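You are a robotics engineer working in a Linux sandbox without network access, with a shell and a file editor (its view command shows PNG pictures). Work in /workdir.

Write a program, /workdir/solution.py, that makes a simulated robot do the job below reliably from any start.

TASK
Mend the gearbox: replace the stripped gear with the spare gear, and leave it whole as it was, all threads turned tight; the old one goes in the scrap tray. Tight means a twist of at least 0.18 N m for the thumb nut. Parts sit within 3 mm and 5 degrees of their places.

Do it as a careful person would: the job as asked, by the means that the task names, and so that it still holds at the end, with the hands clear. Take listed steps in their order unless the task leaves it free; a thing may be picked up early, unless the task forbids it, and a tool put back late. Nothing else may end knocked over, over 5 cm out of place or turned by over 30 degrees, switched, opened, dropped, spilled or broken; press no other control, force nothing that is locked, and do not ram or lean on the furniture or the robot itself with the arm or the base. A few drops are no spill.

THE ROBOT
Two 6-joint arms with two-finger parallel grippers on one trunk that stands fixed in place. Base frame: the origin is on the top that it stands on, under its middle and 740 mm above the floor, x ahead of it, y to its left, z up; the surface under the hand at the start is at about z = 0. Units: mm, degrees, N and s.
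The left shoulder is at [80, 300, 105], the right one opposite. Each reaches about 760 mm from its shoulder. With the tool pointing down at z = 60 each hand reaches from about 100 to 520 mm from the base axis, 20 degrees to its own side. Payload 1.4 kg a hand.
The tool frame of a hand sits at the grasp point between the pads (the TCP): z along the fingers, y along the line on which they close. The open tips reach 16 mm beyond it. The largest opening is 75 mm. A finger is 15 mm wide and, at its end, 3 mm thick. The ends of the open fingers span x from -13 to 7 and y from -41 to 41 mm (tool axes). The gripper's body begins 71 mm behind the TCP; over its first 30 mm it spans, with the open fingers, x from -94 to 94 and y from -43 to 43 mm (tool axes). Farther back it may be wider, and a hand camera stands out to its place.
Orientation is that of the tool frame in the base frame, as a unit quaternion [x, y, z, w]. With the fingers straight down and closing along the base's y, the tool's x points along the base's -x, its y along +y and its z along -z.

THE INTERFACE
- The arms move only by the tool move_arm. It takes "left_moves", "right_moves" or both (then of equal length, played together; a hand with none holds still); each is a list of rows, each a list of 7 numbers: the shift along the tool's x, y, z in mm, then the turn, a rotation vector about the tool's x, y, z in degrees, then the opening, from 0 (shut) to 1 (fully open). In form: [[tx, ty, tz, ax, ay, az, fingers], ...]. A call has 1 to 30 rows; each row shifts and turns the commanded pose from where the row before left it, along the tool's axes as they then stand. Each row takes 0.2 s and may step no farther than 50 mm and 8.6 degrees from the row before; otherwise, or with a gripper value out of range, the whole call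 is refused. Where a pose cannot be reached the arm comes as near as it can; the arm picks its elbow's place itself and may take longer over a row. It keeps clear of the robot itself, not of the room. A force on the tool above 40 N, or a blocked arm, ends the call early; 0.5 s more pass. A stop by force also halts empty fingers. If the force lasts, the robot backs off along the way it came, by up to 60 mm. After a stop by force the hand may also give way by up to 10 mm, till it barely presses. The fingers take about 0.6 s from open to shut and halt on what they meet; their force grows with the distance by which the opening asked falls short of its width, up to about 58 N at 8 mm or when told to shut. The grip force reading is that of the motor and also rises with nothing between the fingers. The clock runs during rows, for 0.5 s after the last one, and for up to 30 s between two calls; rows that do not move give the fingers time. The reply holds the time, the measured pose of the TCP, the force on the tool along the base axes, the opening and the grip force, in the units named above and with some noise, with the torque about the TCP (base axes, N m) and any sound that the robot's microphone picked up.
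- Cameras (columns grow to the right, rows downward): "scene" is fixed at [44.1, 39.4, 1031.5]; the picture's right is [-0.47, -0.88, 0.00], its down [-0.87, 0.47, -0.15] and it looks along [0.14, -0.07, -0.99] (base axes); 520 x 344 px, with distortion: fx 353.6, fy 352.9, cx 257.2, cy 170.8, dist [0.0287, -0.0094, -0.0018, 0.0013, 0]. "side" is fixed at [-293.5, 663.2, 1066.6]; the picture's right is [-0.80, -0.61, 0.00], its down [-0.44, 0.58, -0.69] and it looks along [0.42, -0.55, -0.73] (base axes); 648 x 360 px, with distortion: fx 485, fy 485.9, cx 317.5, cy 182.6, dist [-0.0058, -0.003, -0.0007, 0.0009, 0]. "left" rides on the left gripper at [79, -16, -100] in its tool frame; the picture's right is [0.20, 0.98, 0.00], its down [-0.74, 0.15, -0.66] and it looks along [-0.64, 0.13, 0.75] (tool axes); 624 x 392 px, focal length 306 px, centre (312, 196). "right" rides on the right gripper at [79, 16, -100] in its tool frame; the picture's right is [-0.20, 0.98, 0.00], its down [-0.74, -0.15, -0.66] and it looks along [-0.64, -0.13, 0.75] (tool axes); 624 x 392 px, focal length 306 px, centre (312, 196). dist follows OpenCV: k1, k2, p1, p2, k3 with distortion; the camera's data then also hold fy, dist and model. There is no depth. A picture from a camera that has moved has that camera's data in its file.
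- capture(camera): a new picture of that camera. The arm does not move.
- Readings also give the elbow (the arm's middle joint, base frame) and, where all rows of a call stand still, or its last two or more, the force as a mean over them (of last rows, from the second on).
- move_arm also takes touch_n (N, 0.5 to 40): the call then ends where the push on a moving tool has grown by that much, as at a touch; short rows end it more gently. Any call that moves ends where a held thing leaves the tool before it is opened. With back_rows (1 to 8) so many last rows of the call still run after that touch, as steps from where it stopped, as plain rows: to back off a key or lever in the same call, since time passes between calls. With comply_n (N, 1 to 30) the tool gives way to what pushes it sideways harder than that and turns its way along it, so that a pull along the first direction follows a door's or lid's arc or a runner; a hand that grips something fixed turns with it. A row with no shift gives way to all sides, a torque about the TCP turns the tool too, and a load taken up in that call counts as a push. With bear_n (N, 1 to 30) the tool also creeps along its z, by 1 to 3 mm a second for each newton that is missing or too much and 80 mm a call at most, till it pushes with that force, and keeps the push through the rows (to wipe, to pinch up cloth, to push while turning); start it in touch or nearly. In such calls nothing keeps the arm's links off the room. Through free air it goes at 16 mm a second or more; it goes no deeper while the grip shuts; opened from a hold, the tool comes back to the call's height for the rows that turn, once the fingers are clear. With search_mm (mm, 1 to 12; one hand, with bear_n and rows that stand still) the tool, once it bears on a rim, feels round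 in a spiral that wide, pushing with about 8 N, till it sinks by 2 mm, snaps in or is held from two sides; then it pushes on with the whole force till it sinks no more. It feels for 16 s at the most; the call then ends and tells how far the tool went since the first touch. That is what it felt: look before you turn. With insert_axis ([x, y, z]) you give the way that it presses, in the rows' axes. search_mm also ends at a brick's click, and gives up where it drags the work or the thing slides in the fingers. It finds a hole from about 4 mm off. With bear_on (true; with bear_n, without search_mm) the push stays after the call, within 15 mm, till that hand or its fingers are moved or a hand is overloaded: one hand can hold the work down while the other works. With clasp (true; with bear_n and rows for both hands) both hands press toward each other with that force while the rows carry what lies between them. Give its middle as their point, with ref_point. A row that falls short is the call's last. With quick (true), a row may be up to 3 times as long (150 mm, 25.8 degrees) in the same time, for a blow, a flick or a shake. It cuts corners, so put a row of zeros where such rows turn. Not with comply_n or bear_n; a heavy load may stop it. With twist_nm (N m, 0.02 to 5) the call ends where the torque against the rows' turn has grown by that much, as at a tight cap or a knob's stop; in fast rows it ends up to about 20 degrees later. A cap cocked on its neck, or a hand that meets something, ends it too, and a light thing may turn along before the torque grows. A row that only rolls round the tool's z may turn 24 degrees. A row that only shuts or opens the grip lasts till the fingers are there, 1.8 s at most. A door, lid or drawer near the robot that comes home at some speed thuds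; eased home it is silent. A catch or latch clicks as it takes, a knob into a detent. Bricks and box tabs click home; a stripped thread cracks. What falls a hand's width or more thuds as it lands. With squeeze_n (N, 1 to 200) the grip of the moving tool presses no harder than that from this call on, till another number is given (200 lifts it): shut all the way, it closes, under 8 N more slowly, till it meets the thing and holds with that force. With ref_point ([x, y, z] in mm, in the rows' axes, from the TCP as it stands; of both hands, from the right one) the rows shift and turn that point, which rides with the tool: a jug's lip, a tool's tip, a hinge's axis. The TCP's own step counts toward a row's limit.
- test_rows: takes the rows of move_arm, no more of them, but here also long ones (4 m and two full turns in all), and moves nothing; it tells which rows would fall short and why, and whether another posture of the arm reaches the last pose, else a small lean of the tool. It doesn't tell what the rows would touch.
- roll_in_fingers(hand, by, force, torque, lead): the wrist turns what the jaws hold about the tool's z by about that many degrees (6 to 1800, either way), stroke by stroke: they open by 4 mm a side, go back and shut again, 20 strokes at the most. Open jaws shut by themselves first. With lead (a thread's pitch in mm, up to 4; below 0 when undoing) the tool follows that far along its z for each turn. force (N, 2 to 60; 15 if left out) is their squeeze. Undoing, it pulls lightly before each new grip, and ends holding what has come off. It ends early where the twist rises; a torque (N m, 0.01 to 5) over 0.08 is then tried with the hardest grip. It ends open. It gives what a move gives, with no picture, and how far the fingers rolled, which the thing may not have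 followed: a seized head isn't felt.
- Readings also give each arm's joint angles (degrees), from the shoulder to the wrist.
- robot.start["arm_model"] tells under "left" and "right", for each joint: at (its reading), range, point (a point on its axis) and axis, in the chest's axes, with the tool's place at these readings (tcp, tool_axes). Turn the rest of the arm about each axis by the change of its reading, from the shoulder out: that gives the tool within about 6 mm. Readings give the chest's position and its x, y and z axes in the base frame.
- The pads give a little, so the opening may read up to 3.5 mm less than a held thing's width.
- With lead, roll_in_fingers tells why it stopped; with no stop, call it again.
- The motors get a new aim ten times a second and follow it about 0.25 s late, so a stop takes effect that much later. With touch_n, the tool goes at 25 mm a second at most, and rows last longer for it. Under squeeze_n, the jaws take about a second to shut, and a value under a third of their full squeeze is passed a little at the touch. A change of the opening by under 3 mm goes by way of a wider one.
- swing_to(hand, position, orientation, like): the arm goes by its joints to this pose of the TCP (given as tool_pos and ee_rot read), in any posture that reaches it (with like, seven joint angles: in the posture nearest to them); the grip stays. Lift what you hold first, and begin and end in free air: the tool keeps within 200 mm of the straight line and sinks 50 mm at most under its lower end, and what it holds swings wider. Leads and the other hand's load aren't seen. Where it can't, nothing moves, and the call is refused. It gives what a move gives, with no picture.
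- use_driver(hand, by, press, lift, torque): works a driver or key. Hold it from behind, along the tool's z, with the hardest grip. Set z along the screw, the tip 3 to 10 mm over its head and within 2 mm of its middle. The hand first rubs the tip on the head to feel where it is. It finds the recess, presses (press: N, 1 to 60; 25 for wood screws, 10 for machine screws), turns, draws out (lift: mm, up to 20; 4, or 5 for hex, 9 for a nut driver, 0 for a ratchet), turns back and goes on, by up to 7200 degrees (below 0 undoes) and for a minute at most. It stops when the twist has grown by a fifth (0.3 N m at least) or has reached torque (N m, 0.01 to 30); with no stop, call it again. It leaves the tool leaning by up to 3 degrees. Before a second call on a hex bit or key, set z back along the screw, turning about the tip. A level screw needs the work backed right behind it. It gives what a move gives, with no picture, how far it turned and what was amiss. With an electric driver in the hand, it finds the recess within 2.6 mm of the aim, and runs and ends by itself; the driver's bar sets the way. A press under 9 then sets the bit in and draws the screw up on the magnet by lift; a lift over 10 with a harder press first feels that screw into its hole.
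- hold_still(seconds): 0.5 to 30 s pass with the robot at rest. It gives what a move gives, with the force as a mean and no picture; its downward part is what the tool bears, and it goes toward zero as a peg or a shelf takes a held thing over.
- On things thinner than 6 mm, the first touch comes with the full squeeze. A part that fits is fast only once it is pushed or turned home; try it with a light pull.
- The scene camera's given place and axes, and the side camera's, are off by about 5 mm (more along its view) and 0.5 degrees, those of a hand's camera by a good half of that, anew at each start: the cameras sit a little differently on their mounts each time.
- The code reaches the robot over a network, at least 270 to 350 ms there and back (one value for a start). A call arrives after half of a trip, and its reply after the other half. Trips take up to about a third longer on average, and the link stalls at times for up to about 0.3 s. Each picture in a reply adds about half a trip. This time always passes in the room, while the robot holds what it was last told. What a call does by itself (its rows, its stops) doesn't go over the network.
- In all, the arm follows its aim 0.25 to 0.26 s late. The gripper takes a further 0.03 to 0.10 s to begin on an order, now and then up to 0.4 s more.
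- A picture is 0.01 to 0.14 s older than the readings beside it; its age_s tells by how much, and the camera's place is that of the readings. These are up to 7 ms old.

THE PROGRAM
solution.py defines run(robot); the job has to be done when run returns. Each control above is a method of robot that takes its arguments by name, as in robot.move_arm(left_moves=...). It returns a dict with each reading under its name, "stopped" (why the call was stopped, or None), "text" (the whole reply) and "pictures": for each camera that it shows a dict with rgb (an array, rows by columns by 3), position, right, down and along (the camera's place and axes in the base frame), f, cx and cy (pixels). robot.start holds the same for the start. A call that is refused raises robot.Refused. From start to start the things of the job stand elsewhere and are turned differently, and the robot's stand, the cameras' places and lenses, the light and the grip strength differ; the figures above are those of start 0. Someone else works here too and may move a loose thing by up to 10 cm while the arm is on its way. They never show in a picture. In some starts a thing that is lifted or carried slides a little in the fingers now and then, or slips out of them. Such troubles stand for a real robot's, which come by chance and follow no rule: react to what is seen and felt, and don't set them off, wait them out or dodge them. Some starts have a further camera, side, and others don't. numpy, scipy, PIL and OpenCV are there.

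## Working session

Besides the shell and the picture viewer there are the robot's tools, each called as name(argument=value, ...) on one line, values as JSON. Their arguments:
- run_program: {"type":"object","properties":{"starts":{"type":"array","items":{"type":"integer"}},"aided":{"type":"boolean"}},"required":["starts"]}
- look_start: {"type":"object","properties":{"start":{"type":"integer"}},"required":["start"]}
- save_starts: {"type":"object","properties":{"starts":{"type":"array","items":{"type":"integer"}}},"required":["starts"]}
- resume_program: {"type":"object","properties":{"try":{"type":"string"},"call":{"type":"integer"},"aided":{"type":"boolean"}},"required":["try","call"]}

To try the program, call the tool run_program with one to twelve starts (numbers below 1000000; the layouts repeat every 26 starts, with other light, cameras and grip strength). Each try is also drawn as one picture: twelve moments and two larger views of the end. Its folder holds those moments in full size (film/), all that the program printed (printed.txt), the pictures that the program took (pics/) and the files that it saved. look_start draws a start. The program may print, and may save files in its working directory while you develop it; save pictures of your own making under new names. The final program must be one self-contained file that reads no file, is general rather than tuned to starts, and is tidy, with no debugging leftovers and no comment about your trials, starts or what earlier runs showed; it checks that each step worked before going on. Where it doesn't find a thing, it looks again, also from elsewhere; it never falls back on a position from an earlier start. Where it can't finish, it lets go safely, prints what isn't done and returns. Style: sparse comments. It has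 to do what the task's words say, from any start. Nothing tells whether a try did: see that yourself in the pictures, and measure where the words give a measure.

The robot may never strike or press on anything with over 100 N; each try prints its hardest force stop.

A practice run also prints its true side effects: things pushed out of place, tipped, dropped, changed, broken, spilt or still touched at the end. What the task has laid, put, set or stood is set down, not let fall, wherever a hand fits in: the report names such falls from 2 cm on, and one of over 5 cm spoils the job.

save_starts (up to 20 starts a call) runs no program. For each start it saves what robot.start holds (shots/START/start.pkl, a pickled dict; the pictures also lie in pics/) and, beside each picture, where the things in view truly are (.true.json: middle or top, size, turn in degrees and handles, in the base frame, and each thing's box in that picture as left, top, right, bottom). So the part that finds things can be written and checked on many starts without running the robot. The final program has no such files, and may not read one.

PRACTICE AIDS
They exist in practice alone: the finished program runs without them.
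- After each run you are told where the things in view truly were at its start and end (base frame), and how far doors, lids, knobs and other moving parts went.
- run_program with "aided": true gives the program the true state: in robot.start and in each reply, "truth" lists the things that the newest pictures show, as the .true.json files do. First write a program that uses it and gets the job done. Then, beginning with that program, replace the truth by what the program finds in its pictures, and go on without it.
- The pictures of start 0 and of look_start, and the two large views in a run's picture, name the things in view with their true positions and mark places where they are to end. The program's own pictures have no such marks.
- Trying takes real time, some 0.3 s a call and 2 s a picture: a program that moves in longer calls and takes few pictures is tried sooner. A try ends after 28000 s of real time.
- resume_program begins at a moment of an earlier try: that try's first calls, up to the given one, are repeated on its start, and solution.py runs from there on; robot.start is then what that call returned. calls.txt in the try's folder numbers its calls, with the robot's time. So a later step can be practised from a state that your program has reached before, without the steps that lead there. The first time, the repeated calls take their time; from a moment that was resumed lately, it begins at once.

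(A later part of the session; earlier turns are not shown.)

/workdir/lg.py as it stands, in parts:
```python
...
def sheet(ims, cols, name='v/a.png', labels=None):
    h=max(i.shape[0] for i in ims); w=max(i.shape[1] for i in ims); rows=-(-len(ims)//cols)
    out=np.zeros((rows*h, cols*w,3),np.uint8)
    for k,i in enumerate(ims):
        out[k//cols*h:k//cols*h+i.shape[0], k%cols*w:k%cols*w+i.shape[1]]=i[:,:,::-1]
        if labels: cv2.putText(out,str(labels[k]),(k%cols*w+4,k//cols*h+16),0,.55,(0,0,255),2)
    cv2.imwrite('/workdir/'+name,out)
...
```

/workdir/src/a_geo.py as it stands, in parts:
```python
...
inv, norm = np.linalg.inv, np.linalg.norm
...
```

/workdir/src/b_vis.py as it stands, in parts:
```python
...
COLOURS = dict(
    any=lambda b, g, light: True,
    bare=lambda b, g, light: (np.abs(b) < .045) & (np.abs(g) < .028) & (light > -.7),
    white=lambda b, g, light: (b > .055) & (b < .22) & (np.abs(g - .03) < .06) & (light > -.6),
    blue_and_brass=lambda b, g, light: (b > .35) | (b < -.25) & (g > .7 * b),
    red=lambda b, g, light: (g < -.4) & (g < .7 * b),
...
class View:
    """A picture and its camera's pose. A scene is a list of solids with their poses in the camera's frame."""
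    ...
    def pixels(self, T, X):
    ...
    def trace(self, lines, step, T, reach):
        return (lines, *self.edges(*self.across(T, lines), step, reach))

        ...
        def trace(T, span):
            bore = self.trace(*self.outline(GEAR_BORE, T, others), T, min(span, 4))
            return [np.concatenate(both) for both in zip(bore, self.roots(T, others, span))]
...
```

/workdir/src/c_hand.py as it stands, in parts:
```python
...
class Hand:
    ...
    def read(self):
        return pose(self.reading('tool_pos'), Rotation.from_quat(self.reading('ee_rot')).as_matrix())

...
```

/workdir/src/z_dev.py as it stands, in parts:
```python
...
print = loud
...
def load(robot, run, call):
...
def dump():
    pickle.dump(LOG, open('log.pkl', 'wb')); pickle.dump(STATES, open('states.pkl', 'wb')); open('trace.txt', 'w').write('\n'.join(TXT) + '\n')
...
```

```bash
cd /workdir; sed -n 360,700p src/d_job.py
```

```text
                hand.move(raised(T, hand.tool[2, 3] - top - 2))
                return
        raise Trouble(f'there is nothing under the {hand.held.name} to set it on')

    def park(self):
        hand, part = self.hand, self.hand.held
        for _ in range(3):
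            T = self.free_spot()
            spot, heading = (T @ hand.hold)[:2, 3], hand.heading(T)
            self.carry(raised(T, 34))
            self.check_hold(hand.look())
            T = self.grasp_pose(part, pose([*spot, 14]), heading)
            self.lower(T, 32)
            if self.height() < 10:
                self.let_go()
                hand.move(raised(hand.tool, 35))
                self.recognise(part, hand.look(), part.pose)
                return
            self.bare[norm(GRID - spot, axis=2) < 40] = 0
        raise Trouble(f'the {part.name} could not be set down')

    def approach(self, part):
        """The best heading and lean at which the arm gets to a loose part."""
        headings = self.roomiest(part.pose[:2, 3], part)
        if part is self.plate:
            usual = self.crosswise + self.yaw(part.pose) - self.yaw(self.box)
            headings += [heading for heading in wrap(usual + np.array([0, 180])) if abs(heading) < 105]
            headings.sort(key=lambda heading: abs(wrap(heading - usual, 180)) + abs(wrap(heading - usual)) / 6)
        for lean in (0, 15, -15, 30, -30):
            for heading in headings:
                if self.hand.reaches(self.grasp_pose(part, part.pose, heading, lean)):
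                    return heading, lean
        raise Trouble(f'the {part.name} lies out of reach')

    def take_up(self, part):
        hand = self.hand
        self.find(part)
        way = self.approach(part)
        hand.travel(raised(self.grasp_pose(part, part.pose, *way), 50), opening=(part.width + 15) / 75)
        for height, tolerance in ((20, 1), (0, .6), (0, .6)):
            if not self.measure(part, hand.look(), [4, 4, 3, .3, .3, 3], 14):
                raise Trouble(f'the {part.name} is no longer where it was seen')
            T = self.grasp_pose(part, part.pose, *way)
            hand.settle(raised(T, height), tolerance)
        self.close_on(part)
        hand.move(raised(T, 25), step=8)
        self.check_hold(hand.look())

    def fetch(self, part):
        """Take up a loose part; if the grip is of no use for fitting it, set it down elsewhere and take it anew."""
        for _ in range(3):
            self.take_up(part)
            turn, tilt = self.misgrip()
            if part is self.old or abs(turn) < 35 and tilt < 8:
                return
            self.park()
        raise Trouble(f'there is no good grip on the {part.name}')

    def take_out(self, part):
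        hand = self.hand
        T = self.grasp_pose(part, part.pose, self.crosswise)
        hand.travel(raised(T, 22), opening=(part.width + 13) / 75)
        self.sight()
        hand.settle(raised(T, 12), 1)
        hand.settle(T, .6)
        self.sight()
        hand.settle(T, .6)
        self.close_on(part)
        lift = STUD_TOP + 10 - part.pose[2, 3]
        hand.move(*[raised(T, height) for height in np.linspace(0, lift, int(lift / 4))[1:]], step=3)
        if self.height() < STUD_TOP + 1:
            hand.move(T, step=3)
            raise Trouble(f'the {part.name} sticks')
        part.fitted = False
        self.check_hold(self.sight()[0])

    def pick(self, part):
        if not part.fitted:
            self.fetch(part)
        elif part in self.nuts:
            self.unscrew(part)
        else:
            self.take_out(part)

    # ------------------------------------------------------------ the thumb nuts

    def stroke(self, nut, first, last, press=0, **options):
        """Swing the hand round the nut from one heading to another; a nut that is held follows its thread."""
        hand = self.hand
        lead = PITCH / 360 if hand.held else 0
        way = [self.grasp_pose(nut, raised(nut.pose, lead * (heading - first) - press), heading)
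               for heading in np.linspace(first, last, int(abs(last - first) / 17) + 2)[1:]]
        stopped = hand.move(*way, turn=20, quick=True, **options)
        reached = hand.heading(hand.tool) if stopped else last
        nut.pose = raised(nut.pose, max(lead * (reached - first), NUT_SEAT - nut.pose[2, 3]))
        return reached, stopped

    def grip_nut(self, nut, heading):
        hand = self.hand
        hand.travel(raised(self.grasp_pose(nut, nut.pose, heading), 20), opening=(nut.width + 16) / 75)
        self.sight()
        hand.settle(raised(self.grasp_pose(nut, nut.pose, heading), 12), 2.5)
        self.close_round(nut, heading)

    def close_round(self, nut, heading):
        if self.hand.settle(self.grasp_pose(nut, nut.pose, heading), 1.2) > 3.5:
            raise Trouble('the fingers do not get round the thumb nut')
        self.close_on(nut)

    def regrip(self, nut, first, last):
        hand = self.hand
        hand.held = None
        hand.move(self.grasp_pose(nut, nut.pose, first))
        hand.grip(nut.width + 16)
        self.stroke(nut, first, last, press=-1)
        self.close_round(nut, last)

    def pull_off(self, nut, heading):
        for pull, rise in ((11, 4.5), (18, 9)):
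            self.hand.move(self.grasp_pose(nut, raised(nut.pose, pull), heading), step=6)
            if self.height() < nut.pose[2, 3] + rise:
                return False
        nut.fitted = False
        return True

    def unscrew(self, nut):
        """At the end of its thread the nut stops turning and has to be pulled off."""
        self.grip_nut(nut, -STROKE)
        for _ in range(16):
            near_end = nut.pose[2, 3] > NUT_SEAT + 3
            heading, _ = self.stroke(nut, -STROKE, STROKE, **(dict(twist_nm=.2) if near_end else {}))
            if near_end and self.pull_off(nut, heading):
                return
            self.regrip(nut, heading, -STROKE)
        raise Trouble('a thumb nut does not come off')

    def tighten(self, nut, start):
        """Turn on in small steps with the full grip. The twist that is read includes the wrist's friction."""
        hand, twists = self.hand, np.zeros(0)
        hand.grip(0, squeeze_n=200)
        for heading in np.arange(start - 3, max(start - 52, -STROKE - 5), -3):
            hand.move(self.grasp_pose(nut, nut.pose, heading))
            twists = np.r_[twists, hand.reading('wrist_torque')[2]]
            if twists[-1] > .7 or (twists > .3).sum() > 6 and (twists > .45).sum() > 1:
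                return True
        return False

    def screw(self, nut, heading):
        hand = self.hand
        for _ in range(16):
            press = 2 if nut.pose[2, 3] > NUT_SEAT + 4 else 0
            heading, stopped = self.stroke(nut, heading, -STROKE, press, twist_nm=.25)
            if stopped and self.tighten(nut, heading):
                hand.move(self.grasp_pose(nut, nut.pose, hand.heading(hand.tool)))
                return
            self.regrip(nut, hand.heading(hand.tool), STROKE)
            heading = STROKE
        raise Trouble('a thumb nut does not get tight')

    # ------------------------------------------------------------ fitting

    def over_place(self, height, heading, offset=(0, 0)):
        part = self.hand.held
        goal = self.box @ pose([part.x + offset[0], offset[1], height])
        return goal @ inv(self.hand.hold) if part is self.plate else self.grasp_pose(part, goal, heading)

    def thread_on(self, top, depth, heading):
        """Bring the held part down till its pins, whose tops are at this height, are that deep in its holes."""
        hand, part = self.hand, self.hand.held
        holes = [[x - part.x, 0, 0] for x in STUDS] if part is self.plate else [[0, 0, 0]]
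        self.carry(self.over_place(top + 12, heading))
        for offset in [(0, 0), (0, 0), *(1.3 * circle(5))]:
            for clear in (12, 8):
                self.check_hold(self.sight()[0])
                hand.settle(self.over_place(top + clear, heading, offset), .8, 4, points=apply(hand.hold, holes))
            if not self.check_hold(self.sight()[0]):
                raise Trouble(f'the {part.name} was not recognised in the fingers')
            for _ in range(14):
                height = self.height()
                if height < top - depth:
                    part.pose, part.fitted = raised(self.home(part), height - part.z), True
                    return
                off = hand.miss(self.over_place(height, heading, offset), apply(hand.hold, holes))
                step = .6 if height > top and height - top < 3 * off else 2.2
                hand.correct(self.over_place(height - min(step, 7 - hand.strain()), heading, offset), step=2)
            hand.move(self.over_place(top + 12, heading), step=4)
        raise Trouble(f'the {part.name} does not go onto its pins')

    def push(self, heading):
        """Lower the held part toward its seat till it gets there or meets something."""
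        seat = self.hand.held.z
        while True:
            before = self.height()
            self.hand.move(self.over_place(max(before - 8, seat - 5), heading), step=2.5)
            if self.height() < seat + 1 or self.height() > before - 1.5:
                return self.height() < seat + 1.5

    def mesh(self, heading):
        """Twist the gear to and fro under a light push till it has sunk into the teeth on both sides."""
        turn = first_mesh = 0
        for following in (5, 10, 15, 8, 0, -5, -10, -15, -22, -12, 0, 12, 22, 10, 0):
            if self.push(heading + turn):
                break
            if self.height() > DECK + 7.2:
                first_mesh = following
            turn = following
            self.hand.move(self.over_place(self.height() - 6, heading + turn), turn=1.5)
        self.hand.move(self.over_place(DECK - 3, heading + first_mesh), turn=2)

    # ------------------------------------------------------------ the steps

    def remove(self, part):
        if part.fitted:
            self.pick(part)
            self.park()

    def over_tray(self, height):
        """The pose at which the held part is this high over the tray's middle."""
        hand, middle = self.hand, self.tray.pose[:3, 3]
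        T = hand.stance(hand.upright(middle + [0, 0, hand.held.grip + height], 0))[0]
        T[:2, 3] += middle[:2] - apply(T @ hand.hold, [0, 0, 13])[:2]
        return T

    def scrap(self, gear):
        hand = self.hand
        idle = self.hands[hand is self.hands[0]]
        idle.rest(beside=self.tray.pose[:2, 3])
        self.find(self.tray)
        self.pick(gear)
        for _ in range(3):
            self.carry(self.over_tray(45))
            if self.measure(self.tray, hand.look(), [6, 6, 4, .3, .3, 4], 20):
                break
            self.find(self.tray)
        else:
            raise Trouble('the scrap tray is no longer where it was seen')
        T = self.over_tray(24)
        hand.move(raised(T, 21), T)
        self.lower(T, 40)
        if self.height() > self.tray.pose[2, 3] + 22:
            hand.move(raised(T, 40))
            raise Trouble('the stripped gear does not go down into the tray')
        self.let_go()
        hand.move(raised(hand.tool, 60))
        plan = hand.look().plan('brown', 18)
        inside = (np.abs(apply(inv(self.tray.pose), np.dstack([GRID, plan]))[..., :2]) < [60, 50]).all(2)
        if (plan & inside).sum() * GRID_STEP ** 2 < 500:
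            raise Trouble('the stripped gear is not in the tray')
        hand.draw_in()
        idle.rest()

    def install(self, part):
        hand, heading = self.hand, self.crosswise
        if part.fitted and self.seated(part):
            return
        self.pick(part)
        if part is self.plate:
            self.thread_on(STUD_TOP, 3, heading)
            self.push(heading)
        else:
            self.thread_on(SHAFT_TOP, 4, heading)
            self.mesh(heading)
        if not self.leave_seated(part):
            raise Trouble(f'the {part.name} is not down on its seat')

    def fasten(self, nut):
        if nut.fitted:
            heading = STROKE
            self.grip_nut(nut, heading)
        else:
            heading = self.crosswise
            self.fetch(nut)
            self.thread_on(STUD_TOP, 1.5, heading)
        self.screw(nut, heading)
        if not self.leave_seated(nut):
            if nut.fitted:
                self.unscrew(nut)
            raise Trouble('a thumb nut got tight above its seat')

    def recover(self, part):
        """Get the hand empty and clear, and find out whether the part is on the gearbox."""
        hand = self.hand
        if hand.held and hand.held.fitted:
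            self.let_go()
        if hand.held:
            self.park()
        else:
            hand.grip(part.width + 15)
            hand.move(raised(hand.tool, 25), step=10)
            self.on_pin(part)

    def attempt(self, step, part, tries=5):
        for count in range(tries):
            try:
                if count:
                    self.recover(part)
                return step(part)
            except Trouble as trouble:
                print(f'{trouble}; {"trying again" if count < tries - 1 else "giving up"}')
        raise Trouble(f'the {part.name} could not be handled')

    def mend(self):
        steps = [(self.remove, nut, 'take off a thumb nut') for nut in self.nuts]
        steps += [(self.remove, self.plate, 'lift off the bearing plate'), (self.scrap, self.old, 'scrap the stripped gear'),
                  (self.install, self.spare, 'fit the spare gear'), (self.install, self.plate, 'put the bearing plate back')]
        steps += [(self.fasten, nut, 'tighten a thumb nut') for nut in self.nuts[::-1]]
        try:
            self.survey()
            for part in self.things:
                if part.fitted:
                    part.pose = self.home(part)
            while steps:
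                self.attempt(*steps[0][:2])
                steps.pop(0)
        except Trouble as trouble:
            print(f'Stopped: {trouble}. Not done: {", ".join(step[2] for step in steps)}.')
        self.withdraw()

    def withdraw(self):
        hand = self.hand
        try:
            if hand and hand.held:
                self.recover(hand.held)
            if hand:
                hand.rest()
        except Trouble as trouble:
            print(f'The hand could not be withdrawn: {trouble}.')


def run(robot):
    Job(robot).mend()
```

```bash
cd /workdir; cat src/z_dev.py src/zz_drop.py src/zz_t.py lg.py calls.py t20.py
```

```text
import pickle, os, sys, time, traceback
np.set_printoptions(precision=2, suppress=True, linewidth=200)
LOG = []; TXT = []
class Spy:
    def __init__(s, robot):
        s.r = robot; s.start = robot.start; s.Refused = robot.Refused; s.calls = 0; s.truth = robot.start.get('truth'); s.clock = robot.start['clock']
    def __getattr__(s, name):
        def call(**kw):
            r = getattr(s.r, name)(**kw); s.calls += 1; s.clock = r.get('clock', s.clock)
            if r.get('truth'): s.truth = r['truth']
            e = dict(call=s.calls, name=name, kw=kw, r={k: v for k, v in r.items() if k != 'pictures'}, where=[f.name for f in traceback.extract_stack()[-16:-1] if f.name != 'g'])
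            if r.get('pictures'): e['r']['pictures'] = {k: dict(p, rgb=cv2.imencode('.png', p['rgb'])[1]) for k, p in r['pictures'].items()}
            j = JOB[0]
            if j and j.hand:
                h = next((h for h in j.hands if h.side == kw.get('camera')), j.hand)
                if name == 'capture': e.update(tool=h.tool, mount=h.mount, width=h.width, table=h.table, box=j.box, hold=h.hold, held=h.held and j.things.index(h.held), parts=[(p.pose, p.fitted) for p in j.things])
            LOG.append(e)
            extra = [l for l in r['text'].split('\n') if l and not l.startswith(('left_', 'right_', 'chest', 'clock', 'stops so', 'right joints', 'left joints'))]
            if extra and name not in ('capture', 'test_rows'): (say if any(w in str(extra) for w in ('twist', 'torque grew', 'left the tool')) else loud)('  !!', extra)
            return r
        return call
JOB = [None]; SPY = [None]; real_print = print
def say(*a): TXT.append(' '.join(map(str, (f'[{SPY[0].calls} {SPY[0].clock:.0f}s]', *a))))
def loud(*a):
    if not SPY[0]: return real_print(*a)
    say(*a); real_print(TXT[-1][:150])
print = loud
def true(name, near=None):
    ts = [t for t in SPY[0].truth or [] if t['name'] == name]
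    if near is not None: ts.sort(key=lambda t: norm(np.array(t['centre'][:2]) - near[:2]))
    return ts and (ts[0]['centre'], ts[0]['yaw'], ts[0]['tilt'])
def trace(cls, name, show, before=None):
    f = getattr(cls, name)
    def g(self, *a, **k):
        if before and SPY[0]: before(self, *a, **k)
        r = f(self, *a, **k); s = SPY[0] and show(self, r, *a, **k)
        if s is not None: say(name, *s)
        return r
    g.__name__ = name
    setattr(cls, name, g)
def snapshot(job):
    ix = lambda o, L: next((i for i, p in enumerate(L) if p is o), None)
    return pickle.dumps(dict(hands=[{k: v for k, v in h.__dict__.items() if k not in ('kin', 'robot', 'reply', 'held')} | dict(kin=h.kin.__dict__, held=ix(h.held, job.things), reply={k: v for k, v in h.reply.items() if k != 'pictures'}) for h in job.hands],
        hand=ix(job.hand, job.hands), parts=[{k: v for k, v in p.__dict__.items() if k not in ('model', 'solids', 'points')} for p in job.things], rest={k: v for k, v in job.__dict__.items() if isinstance(v, (np.ndarray, int, float, str, tuple))} | dict(cameras=job.cameras)))
def save(job):
    os.makedirs('states', exist_ok=True); import zlib
    open(f'states/{SPY[0].calls}.pkl', 'wb').write(zlib.compress(snapshot(job))); STATES[SPY[0].calls] = zlib.compress(snapshot(job))
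STATES = {}
def load(robot, run, call):
    import zlib
    st = pickle.loads(zlib.decompress(pickle.load(open(f'/workdir/runs/{run}/states.pkl', 'rb'))[call])); shot = pickle.load(open('/workdir/shots/0/start.pkl', 'rb'))
    class R: start = shot
    job = Job(R); job.robot = robot
    for h, d in zip(job.hands, st['hands']):
        h.kin.__dict__.update(d.pop('kin')); h.__dict__.update(d); h.robot = robot; h.held = None if h.held is None else job.things[h.held]
    job.hand = None if st['hand'] is None else job.hands[st['hand']]
    for p, d in zip(job.things, st['parts']): p.__dict__.update({k: v for k, v in d.items() if k not in ('patch', 'width', 'grip')})
    job.__dict__.update(st['rest'])
    return job
def save(job):
    import zlib; STATES[SPY[0].calls] = zlib.compress(snapshot(job))
def dump():
    pickle.dump(LOG, open('log.pkl', 'wb')); pickle.dump(STATES, open('states.pkl', 'wb')); open('trace.txt', 'w').write('\n'.join(TXT) + '\n')
def begin(label):
    def before(s, *a, **k): save(s); say('==', label, *[p.name for p in a if isinstance(p, Thing)])
    return before
for name in ('remove', 'scrap', 'install', 'fasten', 'recover', 'park', 'find', 'screw'): trace(Job, name, lambda *a, **k: None, begin(name))
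trace(Job, 'sight', lambda s, r, *a, **k: (f'{r[1].share:.2f} {r[1].count}', r[1].x))
trace(Job, 'measure', lambda s, r, p, *a, **k: (p.name, bool(r), f'{r.share:.2f} {r.count}', r.x, *([] if p.pose is None else [p.pose[:3, 3], f'tilt {slant(p.pose):.1f}', true(p.name, p.pose[:3, 3])])))
trace(Hand, 'settle', lambda s, r, *a, **k: (f'{r:.2f}', s.lag))
trace(Hand, 'check_camera', lambda s, r: (s.mount[:3, 3], s.table))
trace(Job, 'close_on', lambda s, r, p: (p.name, s.hand.width, s.hand.reading('grasp_force'), s.hand.hold[:3, 3]))
trace(Job, 'stroke', lambda s, r, n, *a, **k: s.hand.held and ((s.hand.tool @ s.hand.hold)[:3, 3] - n.pose[:3, 3], s.hand.reading('wrist_force'), s.hand.reading('wrist_torque')[2], s.hand.width))
trace(Job, 'pull_off', lambda s, r, n, h: (r, (s.hand.tool @ s.hand.hold)[:3, 3] - n.pose[:3, 3], true('thumb nut', n.pose[:3, 3])))
trace(Job, 'tighten', lambda s, r, n, h: (r, round(h), round(s.hand.heading(s.hand.tool)), s.hand.reading('wrist_torque')[2], n.pose[2, 3].round(1)))
trace(Job, 'push', lambda s, r, h: (r, round(h), s.height().round(1), s.hand.reading('wrist_force')))
trace(Job, 'thread_on', lambda s, r, *a: (s.height().round(1), s.hand.reading('wrist_force')))
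trace(Job, 'lower', lambda s, r, *a: (s.height().round(1), s.hand.reading('wrist_force'), s.hand.tool[:3, 3], f'{slant(s.hand.tool @ DOWN):.0f}'))
trace(Job, 'free_spot', lambda s, r, *a: (r[:3, 3], round(s.hand.heading(r))))
trace(Job, 'approach', lambda s, r, p: (p.pose[:2, 3], r))
trace(Job, 'survey', lambda s, r: (s.box[:2, 3], bearing(s.box[:2, 0]).round(1), s.spare.pose[:2, 3], s.tray.pose[:2, 3], s.hand.errors))
def run(robot):
    robot = SPY[0] = Spy(robot); job = JOB[0] = Job(robot)
    try: job.mend(); loud('end')
    finally: dump()


import random
DROP = dict(left=None, high=True, at=None)
_getattr = Spy.__getattr__
def __getattr__(s, name):
    call = _getattr(s, name)
    if name != 'move_arm': return call
    def move(**kw):
        job = JOB[0]; h = job.hand; key = h and h.side + '_moves'
        if not (h and DROP['left'] is not None and key in kw and h.held and not h.held.fitted and kw[key][-1][6] == 0): return call(**kw)
        rows, T = [list(r) for r in kw[key]], h.command
        for k, row in enumerate(rows):
            T = T @ delta(row[:6]); X = (h.tool @ inv(h.read) @ T @ h.hold)[:3, 3]
            if DROP['high'] is None or (X[2] > 50) == DROP['high']: DROP['left'] -= 1
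            if DROP['left'] < 0: break
        else: return call(**kw)
        DROP['left'] = None; name = h.held.name; k = max(k - 1, 0)
        rows = (rows + [[0] * 7] * 6)[:min(k + 6, 30)]; rows = [list(r) for r in rows]
        for row in rows[k:k + 2]: row[6] = (h.width + 4) / 75
        r = call(**{**kw, key: rows}); s.hold_still(seconds=2.5); r = dict(s.hold_still(seconds=.5)); s.capture(camera='scene')
        others = [t.pose[:3, 3] if not t.fitted else job.home(t)[:3, 3] for t in job.things if t.name == name and t is not h.held]
        ts = [t for t in s.truth if t['name'] == name and all(norm(t['centre'][:2] - o[:2]) > 12 for o in others)]
        DROP['at'] = ts[0] if ts else None
        loud('DROP', name, apply(inv(job.box), X).round().astype(int), '->', *([apply(inv(job.box), ts[0]['centre']).round().astype(int), ts[0]['tilt']] if ts else ['unseen']), f"w {r[h.side + '_width']}")
        r['stopped'] = 'the held thing left the tool'
        return r
    return move
Spy.__getattr__ = __getattr__
def pictures_of(job, t):
    h = job.hand; c = np.array(t['centre'])
    if not 130 < norm(c[:2] - h.base) < 450: return
    for heading in (-80, 0, 80):
        h.travel(h.upright(np.r_[c[:2], 135], heading), opening=1); job.sight()
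    h.rest(); job.overviews(); say('PICS', t)
def cycles(job, parts, top, count):
    h = job.hand
    for i in range(count):
        if not parts: break
        part = parts[i % len(parts)]
        try:
            job.fetch(part); DROP.update(high=random.random() < .8, at=None); DROP['left'] = random.randint(0, 22 if DROP['high'] else 8)
            job.carry(job.over_place(top + 12, job.crosswise)); job.check_hold(job.sight()[0])
            h.settle(job.over_place(top + 8, job.crosswise), .8, 2); job.sight(); job.park(); DROP['left'] = None
        except Trouble as t:
            if DROP['left'] is not None or 'slipped' not in str(t): loud('trouble', t)
            DROP['left'] = None; t = DROP['at']
            if h.held: job.park(); continue
            h.grip(40); h.move(raised(h.tool, 25))
            if not t or t['tilt'] > 5 or t['foot_top_z'][0] > 2:
                parts.remove(part); part.pose = None
                if t: pictures_of(job, t)
                if t and t['foot_top_z'][0] > 60: raise Trouble('blocked')
def run(robot):
    random.seed(int(robot.start['pictures']['scene']['rgb'].sum()))
    robot = SPY[0] = Spy(robot); job = JOB[0] = Job(robot)
    try:
        job.survey()
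        for part in job.things:
            if part.fitted: part.pose = job.home(part)
        for nut in job.nuts: job.attempt(job.remove, nut)
        cycles(job, list(job.nuts), STUD_TOP, 5)
        job.attempt(job.remove, job.plate); job.attempt(job.scrap, job.old)
        cycles(job, [job.spare], SHAFT_TOP, 4)
        cycles(job, [job.plate], STUD_TOP, 4)
    except Trouble as t: loud('stop', t)
    finally: dump()


def run(robot):
    robot = SPY[0] = Spy(robot); job = JOB[0] = load(robot, '023_start67', 215)
    try:
        for i, part in enumerate([job.spare, job.nuts[0]] * 7 + [job.plate] * 5):
            try:
                job.fetch(part); h0 = job.hand.hold.copy()
                job.hand.travel(job.over_place(STUD_TOP + 15, job.crosswise))
                job.check_hold(job.sight()[0])
                job.park()
                d = (job.hand.hold - h0)[:3, 3]
                if d[2] > 1.2 or h0[2, 3] > part.grip + 1.5: loud('slide', part.name, i, d, h0[2, 3])
            except Trouble as t:
                robot.capture(camera='scene'); loud(i, t, true(part.name))
                if job.hand.held: job.park()
    finally: dump()
import pickle, cv2, numpy as np
def log(run):
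    L = pickle.load(open(f'/workdir/runs/{run}/log.pkl','rb'))
    for e in L:
        for p in e['r'].get('pictures', {}).values(): p['rgb'] = cv2.imdecode(p['rgb'], 1)
    return L
def pics(L): return {e['call']: e for e in L if e['name']=='capture'}
def pic(e): return e['r']['pictures'][e['kw']['camera']]
def sheet(ims, cols, name='v/a.png', labels=None):
    h=max(i.shape[0] for i in ims); w=max(i.shape[1] for i in ims); rows=-(-len(ims)//cols)
    out=np.zeros((rows*h, cols*w,3),np.uint8)
    for k,i in enumerate(ims):
        out[k//cols*h:k//cols*h+i.shape[0], k%cols*w:k%cols*w+i.shape[1]]=i[:,:,::-1]
        if labels: cv2.putText(out,str(labels[k]),(k%cols*w+4,k//cols*h+16),0,.55,(0,0,255),2)
    cv2.imwrite('/workdir/'+name,out)
if __name__=='__main__':
    import sys
    P=pics(log(sys.argv[1]))
    if len(sys.argv)==2: print([(k,e['where'][-3:]) for k,e in P.items()])
    else: 
        ks=[int(k) for k in sys.argv[2:]]; sheet([pic(P[k])['rgb'] for k in ks], 3 if len(ks)>4 else 2, labels=ks)
import lg, sys, pickle
L=pickle.load(open(f'/workdir/runs/{sys.argv[1]}/log.pkl','rb')); a,b=int(sys.argv[2]),int(sys.argv[3]); name=sys.argv[4] if len(sys.argv)>4 else None
for e in L[a-1:b]:
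    side='right' if 'right_moves' in e['kw'] else 'left'; r=e['r']
    if e['name']=='capture': print(e['call'],'capture',e['kw']['camera']); continue
    print(e['call'], '/'.join(w for w in e['where'] if w not in ('through','play','attempt','mend','run'))[-40:], len(e['kw'].get(side+'_moves',[])), r.get(side+'_tool_pos'), r.get(side+'_joint angles'), 'w',r.get(side+'_width'), r.get(side+'_grasp_force'), r.get(side+'_wrist_force'), r.get(side+'_wrist_torque')[2], *[(t['centre'],t['yaw'],t['tilt']) for t in r.get('truth',[]) if name and name in t['name']])
import sys, pickle, zlib, numpy as np, cv2, glob, time
src=''.join(open(f).read() for f in sorted(glob.glob('src/[a-y]_*.py')))+open('src/z_dev.py').read()
exec(src)
def put(h,T):
    q=h.stance(T)[1]; R=h.kin.forward(q); h.reply=dict(h.reply); h.reply[h.side+'_tool_pos']=R[:3,3]; h.reply[h.side+'_ee_rot']=Rotation.from_matrix(R[:3,:3]).as_quat(); h.reply[h.side+'_joint angles']=np.insert(q,2,0); h.reply[h.side+'_width']=17
ims=[]
for run in sys.argv[1:]:
    tr=open(f'runs/{run}/trace.txt').read().split('\n')
    c=[int(l.split()[0][1:]) for l in tr if '== remove' in l][0]
    job=load(None,run,c); h=job.hand; W=[]; h.follow=lambda way,**k: W.append(way); h.reaches=lambda T: True
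    for part in (*job.nuts, job.plate, job.spare):
        t=time.time()
        if part is job.spare: job.old.fitted=False; job.old.pose=None
        T=job.grasp_pose(part,part.pose,job.crosswise if part is job.plate else 110 if part in job.nuts else 0); put(h,raised(T,22)); h.held=part; part.fitted=False; h.hold=inv(T)@part.pose
        if part is job.spare: im=job.relief(part); job.carry(job.over_place(STUD_TOP+15, job.crosswise))
        else:
            T=job.free_spot(); job.carry(raised(T,34)); part.pose=T@h.hold
        h.held=None
        print(run,part.name,round(h.heading(W[-1][-1])),[int(E[2,3]) for E in W[-1]], f'{time.time()-t:.1f}')
    im=cv2.resize(np.dstack([255-np.where(im>0,np.clip(im*1.+40,0,255),0).astype(np.uint8)]*3),None,fx=2,fy=2,interpolation=0)
    for way in W:
        for A,B in zip(way,way[1:]):
            p=lambda E:(int(E[1,3]+700),int(E[0,3]+100))
            cv2.line(im,p(A),p(B),(0,int(np.clip(255-(A[2,3]-55)*3,0,255)),int(np.clip((A[2,3]-55)*3,0,255))),2); cv2.circle(im,p(A),2,(255,0,0),-1)
    y=int(h.base[1]+700); ims.append(im[50:700, y-400 if y>700 else y-250:][:, :650][::-1,::-1])
while len(ims)%4: ims.append(ims[0]*0)
cv2.imwrite('v/a.png',cv2.resize(np.vstack([np.hstack(ims[i:i+4]) for i in range(0,len(ims),4)]),None,fx=.6,fy=.6,interpolation=cv2.INTER_AREA))
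```

```bash
cd /workdir; for r in runs/027_*; do echo "== $r"; grep -E "DROP|trouble|stop|PICS" $r/trace.txt | cut -c1-170; done
```

```text
== runs/027_start0
[190 365s] DROP thumb nut [-132  -30   74] -> [-132  -40   12] 87 w 0.0
[202 392s] PICS {'name': 'thumb nut', 'centre': [250.0, -5.0, 12.0], 'size': [25.0, 25.0, 14.0], 'yaw': -156.0, 'tilt': 87, 'foot_top_z': [-3.0, 28.0]}
== runs/027_start1
[200 403s] DROP thumb nut [-71 -19 105] -> [-72   1  98] 0 w 0.3
[212 432s] PICS {'name': 'thumb nut', 'centre': [279.0, -95.0, 98.0], 'size': [25.0, 25.0, 14.0], 'yaw': -97.0, 'tilt': 0, 'foot_top_z': [91.0, 105.0]}
[212 432s] stop blocked
== runs/027_start10
[185 370s]   !! ['stopped in row 11 (left hand): the held thing left the tool; the commanded pose is now the measured one']
[185 370s] trouble the thumb nut slipped out of the fingers
== runs/027_start2
[223 429s] DROP thumb nut [140  -3  55] -> [165  -8   7] 0 w 0.1
[258 476s] DROP thumb nut [-148  -43   29] -> [-141  -38    7] 0 w 0.0
[287 520s] DROP thumb nut [ 71   0 107] -> [301  86   7] 180 w 0.1
[299 551s] PICS {'name': 'thumb nut', 'centre': [201.0, -101.0, 7.0], 'size': [25.0, 25.0, 14.0], 'yaw': 86.0, 'tilt': 180, 'foot_top_z': [0.0, 14.0]}
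== runs/027_start3
[184 365s] DROP thumb nut [-95 -62  60] -> [-80 -57  10] 166 w 0.2
[196 390s] PICS {'name': 'thumb nut', 'centre': [365.0, 256.0, 10.0], 'size': [25.0, 25.0, 14.0], 'yaw': -159.0, 'tilt': 166, 'foot_top_z': [-1.0, 21.0]}
== runs/027_start4
[244 447s] DROP thumb nut [149  28  68] -> [118  14   7] 0 w 0.2
[270 483s] DROP thumb nut [-95   5 107] -> [-138   -4    7] 0 w 0.0
[292 512s] DROP thumb nut [123  27  72] -> [-138   -4    7] 0 w 0.0
[405 698s] DROP spare gear [  4  29 105] -> [ 44 100  27] 112 w 0.2
[417 724s] PICS {'name': 'spare gear', 'centre': [338.0, -184.0, 27.0], 'size': [48.0, 48.0, 28.0], 'yaw': -98.0, 'tilt': 112, 'foot_top_z': [-4.0, 58.0]}
[430 744s] trouble the bearing plate is no longer where it was seen
[442 770s] PICS {'name': 'spare gear', 'centre': [338.0, -184.0, 27.0], 'size': [48.0, 48.0, 28.0], 'yaw': -98.0, 'tilt': 112, 'foot_top_z': [-4.0, 58.0]}
== runs/027_start5
[240 442s] DROP thumb nut [144 -25  31] -> [149 -11   7] 0 w 0.0
[271 484s] DROP thumb nut [-162   10   26] -> [-151   50   12] 87 w 0.3
[283 511s] PICS {'name': 'thumb nut', 'centre': [417.0, 176.0, 12.0], 'size': [25.0, 25.0, 14.0], 'yaw': -38.0, 'tilt': 87, 'foot_top_z': [-6.0, 31.0]}
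== runs/027_start6
[228 428s] DROP thumb nut [110   0 104] -> [-657  -51 -733] 0 w 0.2
[254 464s] DROP thumb nut [-121  -23  100] -> [-145  -10   12] 87 w 0.0
[266 491s] PICS {'name': 'thumb nut', 'centre': [446.0, 267.0, 12.0], 'size': [25.0, 25.0, 14.0], 'yaw': -77.0, 'tilt': 87, 'foot_top_z': [-3.0, 28.0]}
[297 576s] trouble the thumb nut was not found
[309 604s] PICS {'name': 'thumb nut', 'centre': [446.0, 267.0, 12.0], 'size': [25.0, 25.0, 14.0], 'yaw': -77.0, 'tilt': 87, 'foot_top_z': [-3.0, 28.0]}
[380 722s] DROP spare gear [ 18 -39  96] -> [  63 -263   14] 0 w 0.1
[412 797s] trouble the spare gear was not found
[447 827s] trouble the spare gear lies out of reach
[482 870s] trouble the spare gear lies out of reach
[501 912s] DROP bearing plate [-14 -48  87] -> [ -6 -88   7] 0 w 0.0
[522 949s]   !! ['stopped in row 1 (left hand): the force on the tool passed its limit at 46 N (the readings are from after the stop); the commanded pose is now the measu
[528 956s]   !! ['stopped in row 1 (left hand): the force on the tool passed its limit at 43 N (the readings are from after the stop); the commanded pose is now the measu
[530 958s] trouble no grip on the bearing plate
[545 982s]   !! ['stopped in row 1 (left hand): the force on the tool passed its limit at 46 N (the readings are from after the stop); the commanded pose is now the measu
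[551 989s]   !! ['stopped in row 1 (left hand): the force on the tool passed its limit at 44 N (the readings are from after the stop); the commanded pose is now the measu
[553 991s] trouble no grip on the bearing plate
[568 1014s]   !! ['stopped in row 1 (left hand): the force on the tool passed its limit at 45 N (the readings are from after the stop); the commanded pose is now the meas
[574 1021s]   !! ['stopped in row 1 (left hand): the force on the tool passed its limit at 41 N (the readings are from after the stop); the commanded pose is now the meas
[576 1024s] trouble no grip on the bearing plate
== runs/027_start7
[241 442s] DROP thumb nut [117   2 106] -> [139   4   7] 0 w 0.0
[309 535s] DROP thumb nut [ 76   1 107] -> [410 -19   7] 0 w 0.1
[316 545s] trouble the thumb nut is no longer where it was seen
[331 566s]   !! ['stopped in row 9 (right hand): the held thing left the tool; the commanded pose is now the measured one']
[405 685s] DROP spare gear [275 -22  42] -> [289 -59  14] 0 w 0.1
[435 728s] DROP spare gear [251   8  42] -> [268 -16  14] 0 w 0.0
[466 775s] DROP spare gear [  1  13 107] -> [-19 150  14] 0 w 0.0
[504 840s] DROP spare gear [-9 -3 93] -> [-15 100  14] 180 w 0.0
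[516 865s] PICS {'name': 'spare gear', 'centre': [383.0, -67.0, 14.0], 'size': [48.0, 48.0, 28.0], 'yaw': 27.0, 'tilt': 180, 'foot_top_z': [0.0, 28.0]}
[537 904s] DROP bearing plate [ -9   0 103] -> [ 4 -3 87] 0 w 0.2
[549 929s] PICS {'name': 'bearing plate', 'centre': [280.0, -87.0, 87.0], 'size': [168.0, 28.0, 13.0], 'yaw': -90.0, 'tilt': 0, 'foot_top_z': [81.0, 94.0]}
[549 929s] stop blocked
== runs/027_start9
[224 423s] DROP thumb nut [ 70  -7 102] -> [-141  -47    7] 0 w 0.3
[284 504s] DROP thumb nut [ 98 -22 124] -> [135 -27   7] 0 w 0.1
[317 546s] DROP thumb nut [-120  -27   88] -> [-130  -52   12] 87 w 0.0
[329 571s] PICS {'name': 'thumb nut', 'centre': [343.0, 231.0, 12.0], 'size': [25.0, 25.0, 14.0], 'yaw': 144.0, 'tilt': 87, 'foot_top_z': [-6.0, 31.0]}
[395 679s] DROP spare gear [-123   24   93] -> [-136   35   14] 0 w 0.0
[427 726s] DROP spare gear [  83 -103   25] -> [  97 -105   14] 0 w 0.0
[452 760s] DROP spare gear [ 34 -38  98] -> [ -21 -148   16] 13 w 0.0
[464 785s] PICS {'name': 'spare gear', 'centre': [198.0, 221.0, 16.0], 'size': [48.0, 48.0, 28.0], 'yaw': -93.0, 'tilt': 13, 'foot_top_z': [-5.0, 38.0]}
[476 806s]   !! ['stopped in row 1 (left hand): the force on the tool passed its limit at 44 N (the readings are from after the stop); the commanded pose is now the measu
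[491 827s] DROP bearing plate [-27 -12 107] -> [ -8 -57   7] 180 w 0.0
[503 854s] PICS {'name': 'bearing plate', 'centre': [253.0, 148.0, 7.0], 'size': [168.0, 28.0, 13.0], 'yaw': -141.0, 'tilt': 180, 'foot_top_z': [0.0, 13.0]}
```

```bash
cd /workdir; cat shots/0/pics/*scene*.true.json | head -80; ls shots | tr '\n' ' '; nproc; free -g
```

```text
{"time_s": 0.0, "things": [{"name": "output gear", "centre": [280.0, -164.0, 66.0], "size": [57.0, 57.0, 28.0], "yaw": -90.0, "tilt": 0, "foot_top_z": [52.0, 80.0], "box": [270, 105, 289, 125]}, {"name": "spare gear", "centre": [268.0, -291.0, 14.0], "size": [48.0, 48.0, 28.0], "yaw": 103.0, "tilt": 0, "foot_top_z": [0.0, 28.0], "box": [309, 95, 324, 111]}, {"name": "bearing plate", "centre": [280.0, -137.0, 87.0], "size": [168.0, 28.0, 13.0], "yaw": -90.0, "tilt": 0, "foot_top_z": [81.0, 94.0], "box": [243, 101, 299, 134]}, {"name": "thumb nut", "centre": [280.0, -65.0, 92.0], "size": [25.0, 25.0, 14.0], "yaw": -90.0, "tilt": 0, "foot_top_z": [85.0, 99.0], "box": [244, 123, 253, 132]}, {"name": "thumb nut", "centre": [280.0, -209.0, 92.0], "size": [25.0, 25.0, 14.0], "yaw": -90.0, "tilt": 0, "foot_top_z": [85.0, 99.0], "box": [289, 98, 299, 108]}, {"name": "stripped gear", "centre": [280.0, -126.0, 66.0], "size": [48.0, 48.0, 28.0], "yaw": -90.0, "tilt": 0, "foot_top_z": [52.0, 80.0], "box": [260, 112, 276, 128]}, {"name": "scrap", "top": [145.0, 133.0, 4.0], "size": [114.0, 94.0], "yaw": -123.0}, {"name": "gearbox leaflet", "centre": [520.0, -37.0, 133.0], "size": [420.0, 193.0, 265.0], "yaw": -83.0, "tilt": 0, "foot_top_z": [0.0, 265.0], "box": [98, -5, 278, 136]}, {"name": "scrap tray", "centre": [145.0, 133.0, 14.0], "size": [120.0, 100.0, 28.0], "yaw": -123.0, "tilt": 0, "foot_top_z": [0.0, 28.0], "box": [187, 188, 233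, 225]}, {"name": "box of circlips", "centre": [650.0, -488.0, 37.0], "size": [100.0, 70.0, 74.0], "yaw": -92.0, "tilt": 0, "foot_top_z": [0.0, 74.0]}, {"name": "cross screwdriver", "centre": [390.0, 699.0, 101.0], "size": [32.0, 28.0, 190.0], "yaw": -90.0, "tilt": 1, "foot_top_z": [6.0, 196.0]}, {"name": "box of motor brushes", "centre": [658.0, -623.0, 37.0], "size": [104.0, 70.0, 74.0], "yaw": -87.0, "tilt": 0, "foot_top_z": [0.0, 74.0]}]}0 1 10 11 12 13 14 15 16 17 18 19 2 20 21 22 23 24 25 26 27 28 29 3 30 31 32 33 34 35 36 37 38 39 4 5 6 7 8 9 2
               total        used        free      shared  buff/cache   available
Mem:               3           0           3           0           0           3
Swap:              0           0           0
```

```bash
cd /workdir; cat > t21.py <<'EOF'
import sys, re, lg, pickle, numpy as np, cv2, glob
src=''.join(open(f).read() for f in sorted(glob.glob('src/[a-y]_*.py')))
exec(src)
cases=[]
for run in sorted(glob.glob('runs/027_*')):
    run=run.split('/')[1]; L=None
    for l in open(f'runs/{run}/trace.txt'):
        if 'PICS' in l:
            L=L or lg.log(run); c=int(l.split()[0][1:]); t=eval(l[l.index('{'):])
            es=[e for e in L[c-13:c] if e['name']=='capture']
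            cases.append(dict(run=run, call=c, truth=t, hand=[e for e in es if e['kw']['camera'] in ('left','right')][-3:], fixed=[e for e in es if e['kw']['camera'] in ('scene','side')]))
pickle.dump(cases,open('old/cases27.pkl','wb'))
ims=[];lab=[]
for k,c in enumerate(cases):
    for e in c['hand']:
        v=View(lg.pic(e), e['tool']@e['mount'], e['table']); p=v.pixels(inv(v.place), np.array([c['truth']['centre']]))[0]
        s=max(c['truth']['size'])*1.1+15
        M=np.array([[200/2/s,0,100-p[0]*100/s],[0,100/s,100-p[1]*100/s]])
        ims.append(cv2.warpAffine(lg.pic(e)['rgb'],M,(200,200),flags=cv2.INTER_CUBIC)); lab.append(f"{k} {c['truth']['tilt']}")
lg.sheet(ims,9,labels=lab); print(len(cases))
EOF
python3 t21.py
```

```text
14
```

View /workdir/v/a.png

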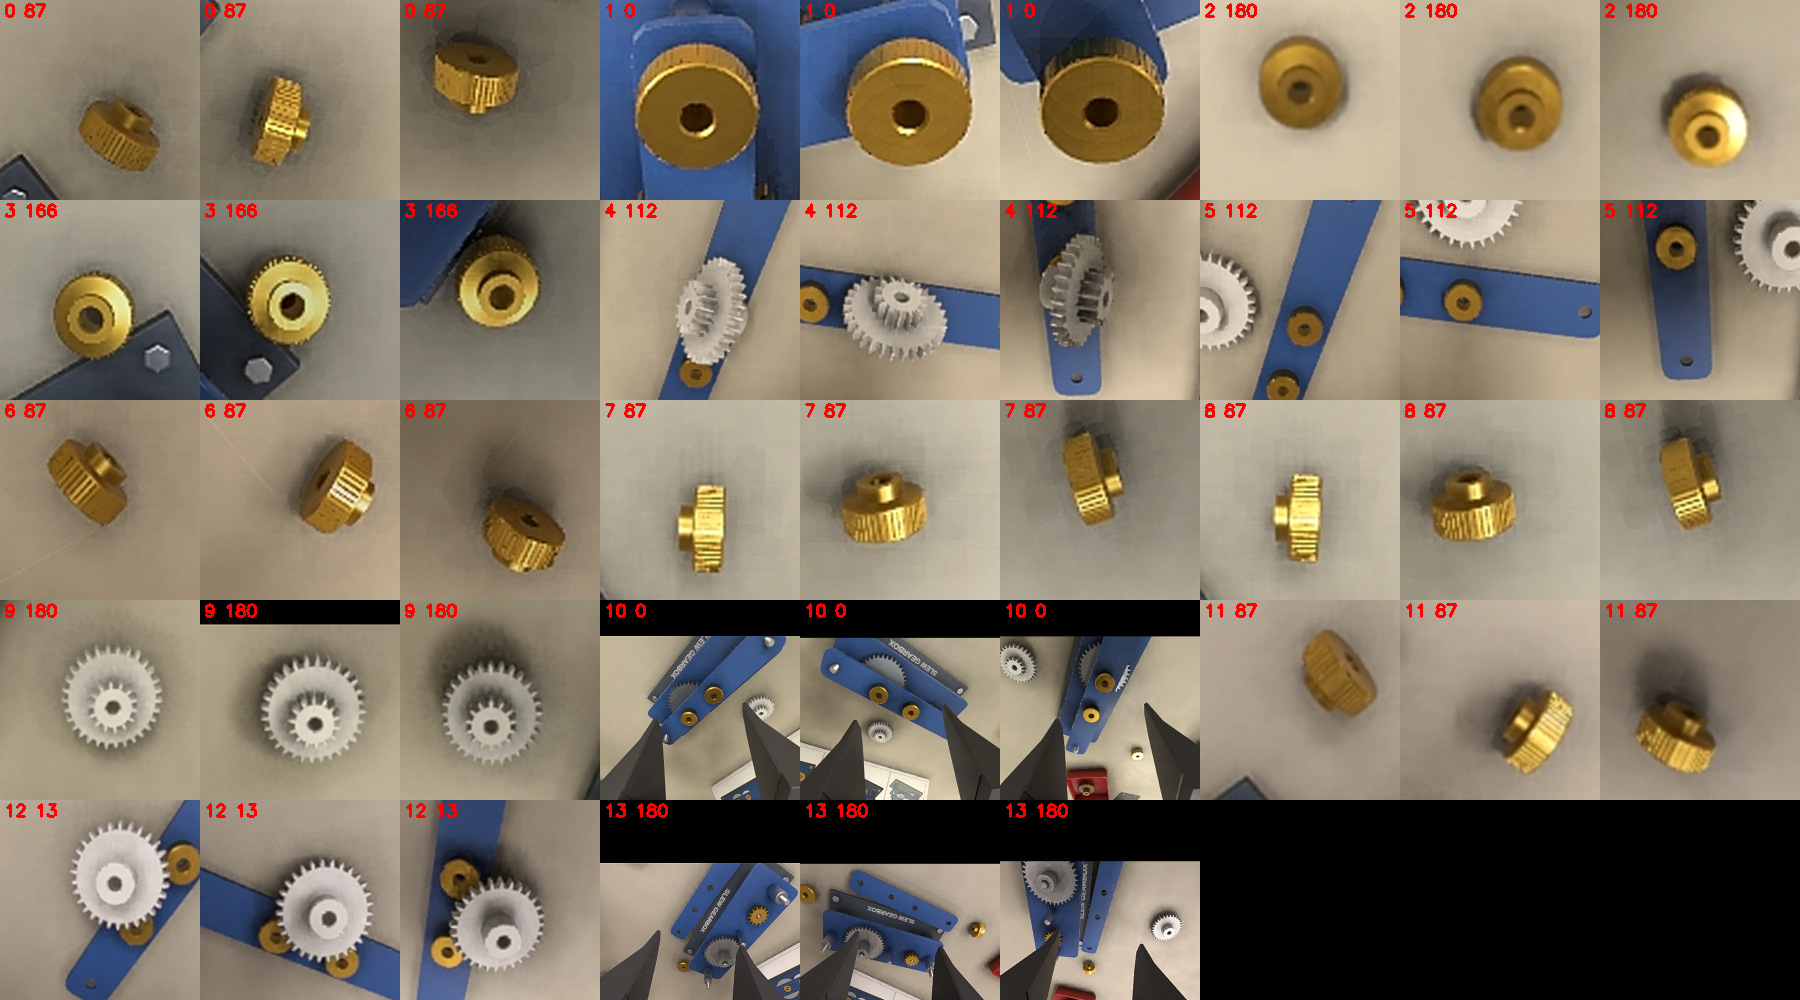

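```bash
cd /workdir; cat > t22.py <<'EOF'
import sys, re, lg, pickle, numpy as np, cv2, glob
src=''.join(open(f).read() for f in sorted(glob.glob('src/[a-y]_*.py')))
exec(src)
cases=pickle.load(open('old/cases27.pkl','rb'))
col={'thumb nut':'brass','spare gear':'white','bearing plate':'blue_and_brass'}
ims=[];lab=[]
for k,c in enumerate(cases):
    if k in (1,5,8): continue
    for e in c['hand']:
        v=View(lg.pic(e), e['tool']@e['mount'], e['table']); p=v.pixels(inv(v.place), np.array([c['truth']['centre']]))[0]
        s=max(c['truth']['size'])*1.0+15
        own=COLOURS[col[c['truth']['name']]](*np.moveaxis(v.tint-v.table,-1,0)); bare=COLOURS['bare'](*np.moveaxis(v.tint-v.table,-1,0))
        im=lg.pic(e)['rgb']//2; im[own]+=np.uint8([0,110,0]); im[bare]+=np.uint8([60,0,0])
        M=np.array([[200/2/s,0,100-p[0]*100/s],[0,100/s,100-p[1]*100/s]])
        ims.append(cv2.warpAffine(im,M,(200,200),flags=cv2.INTER_NEAREST)); lab.append(f"{k} {c['truth']['tilt']}")
lg.sheet(ims,9,labels=lab); print(len(cases))
EOF
python3 t22.py
```

```text
14
```

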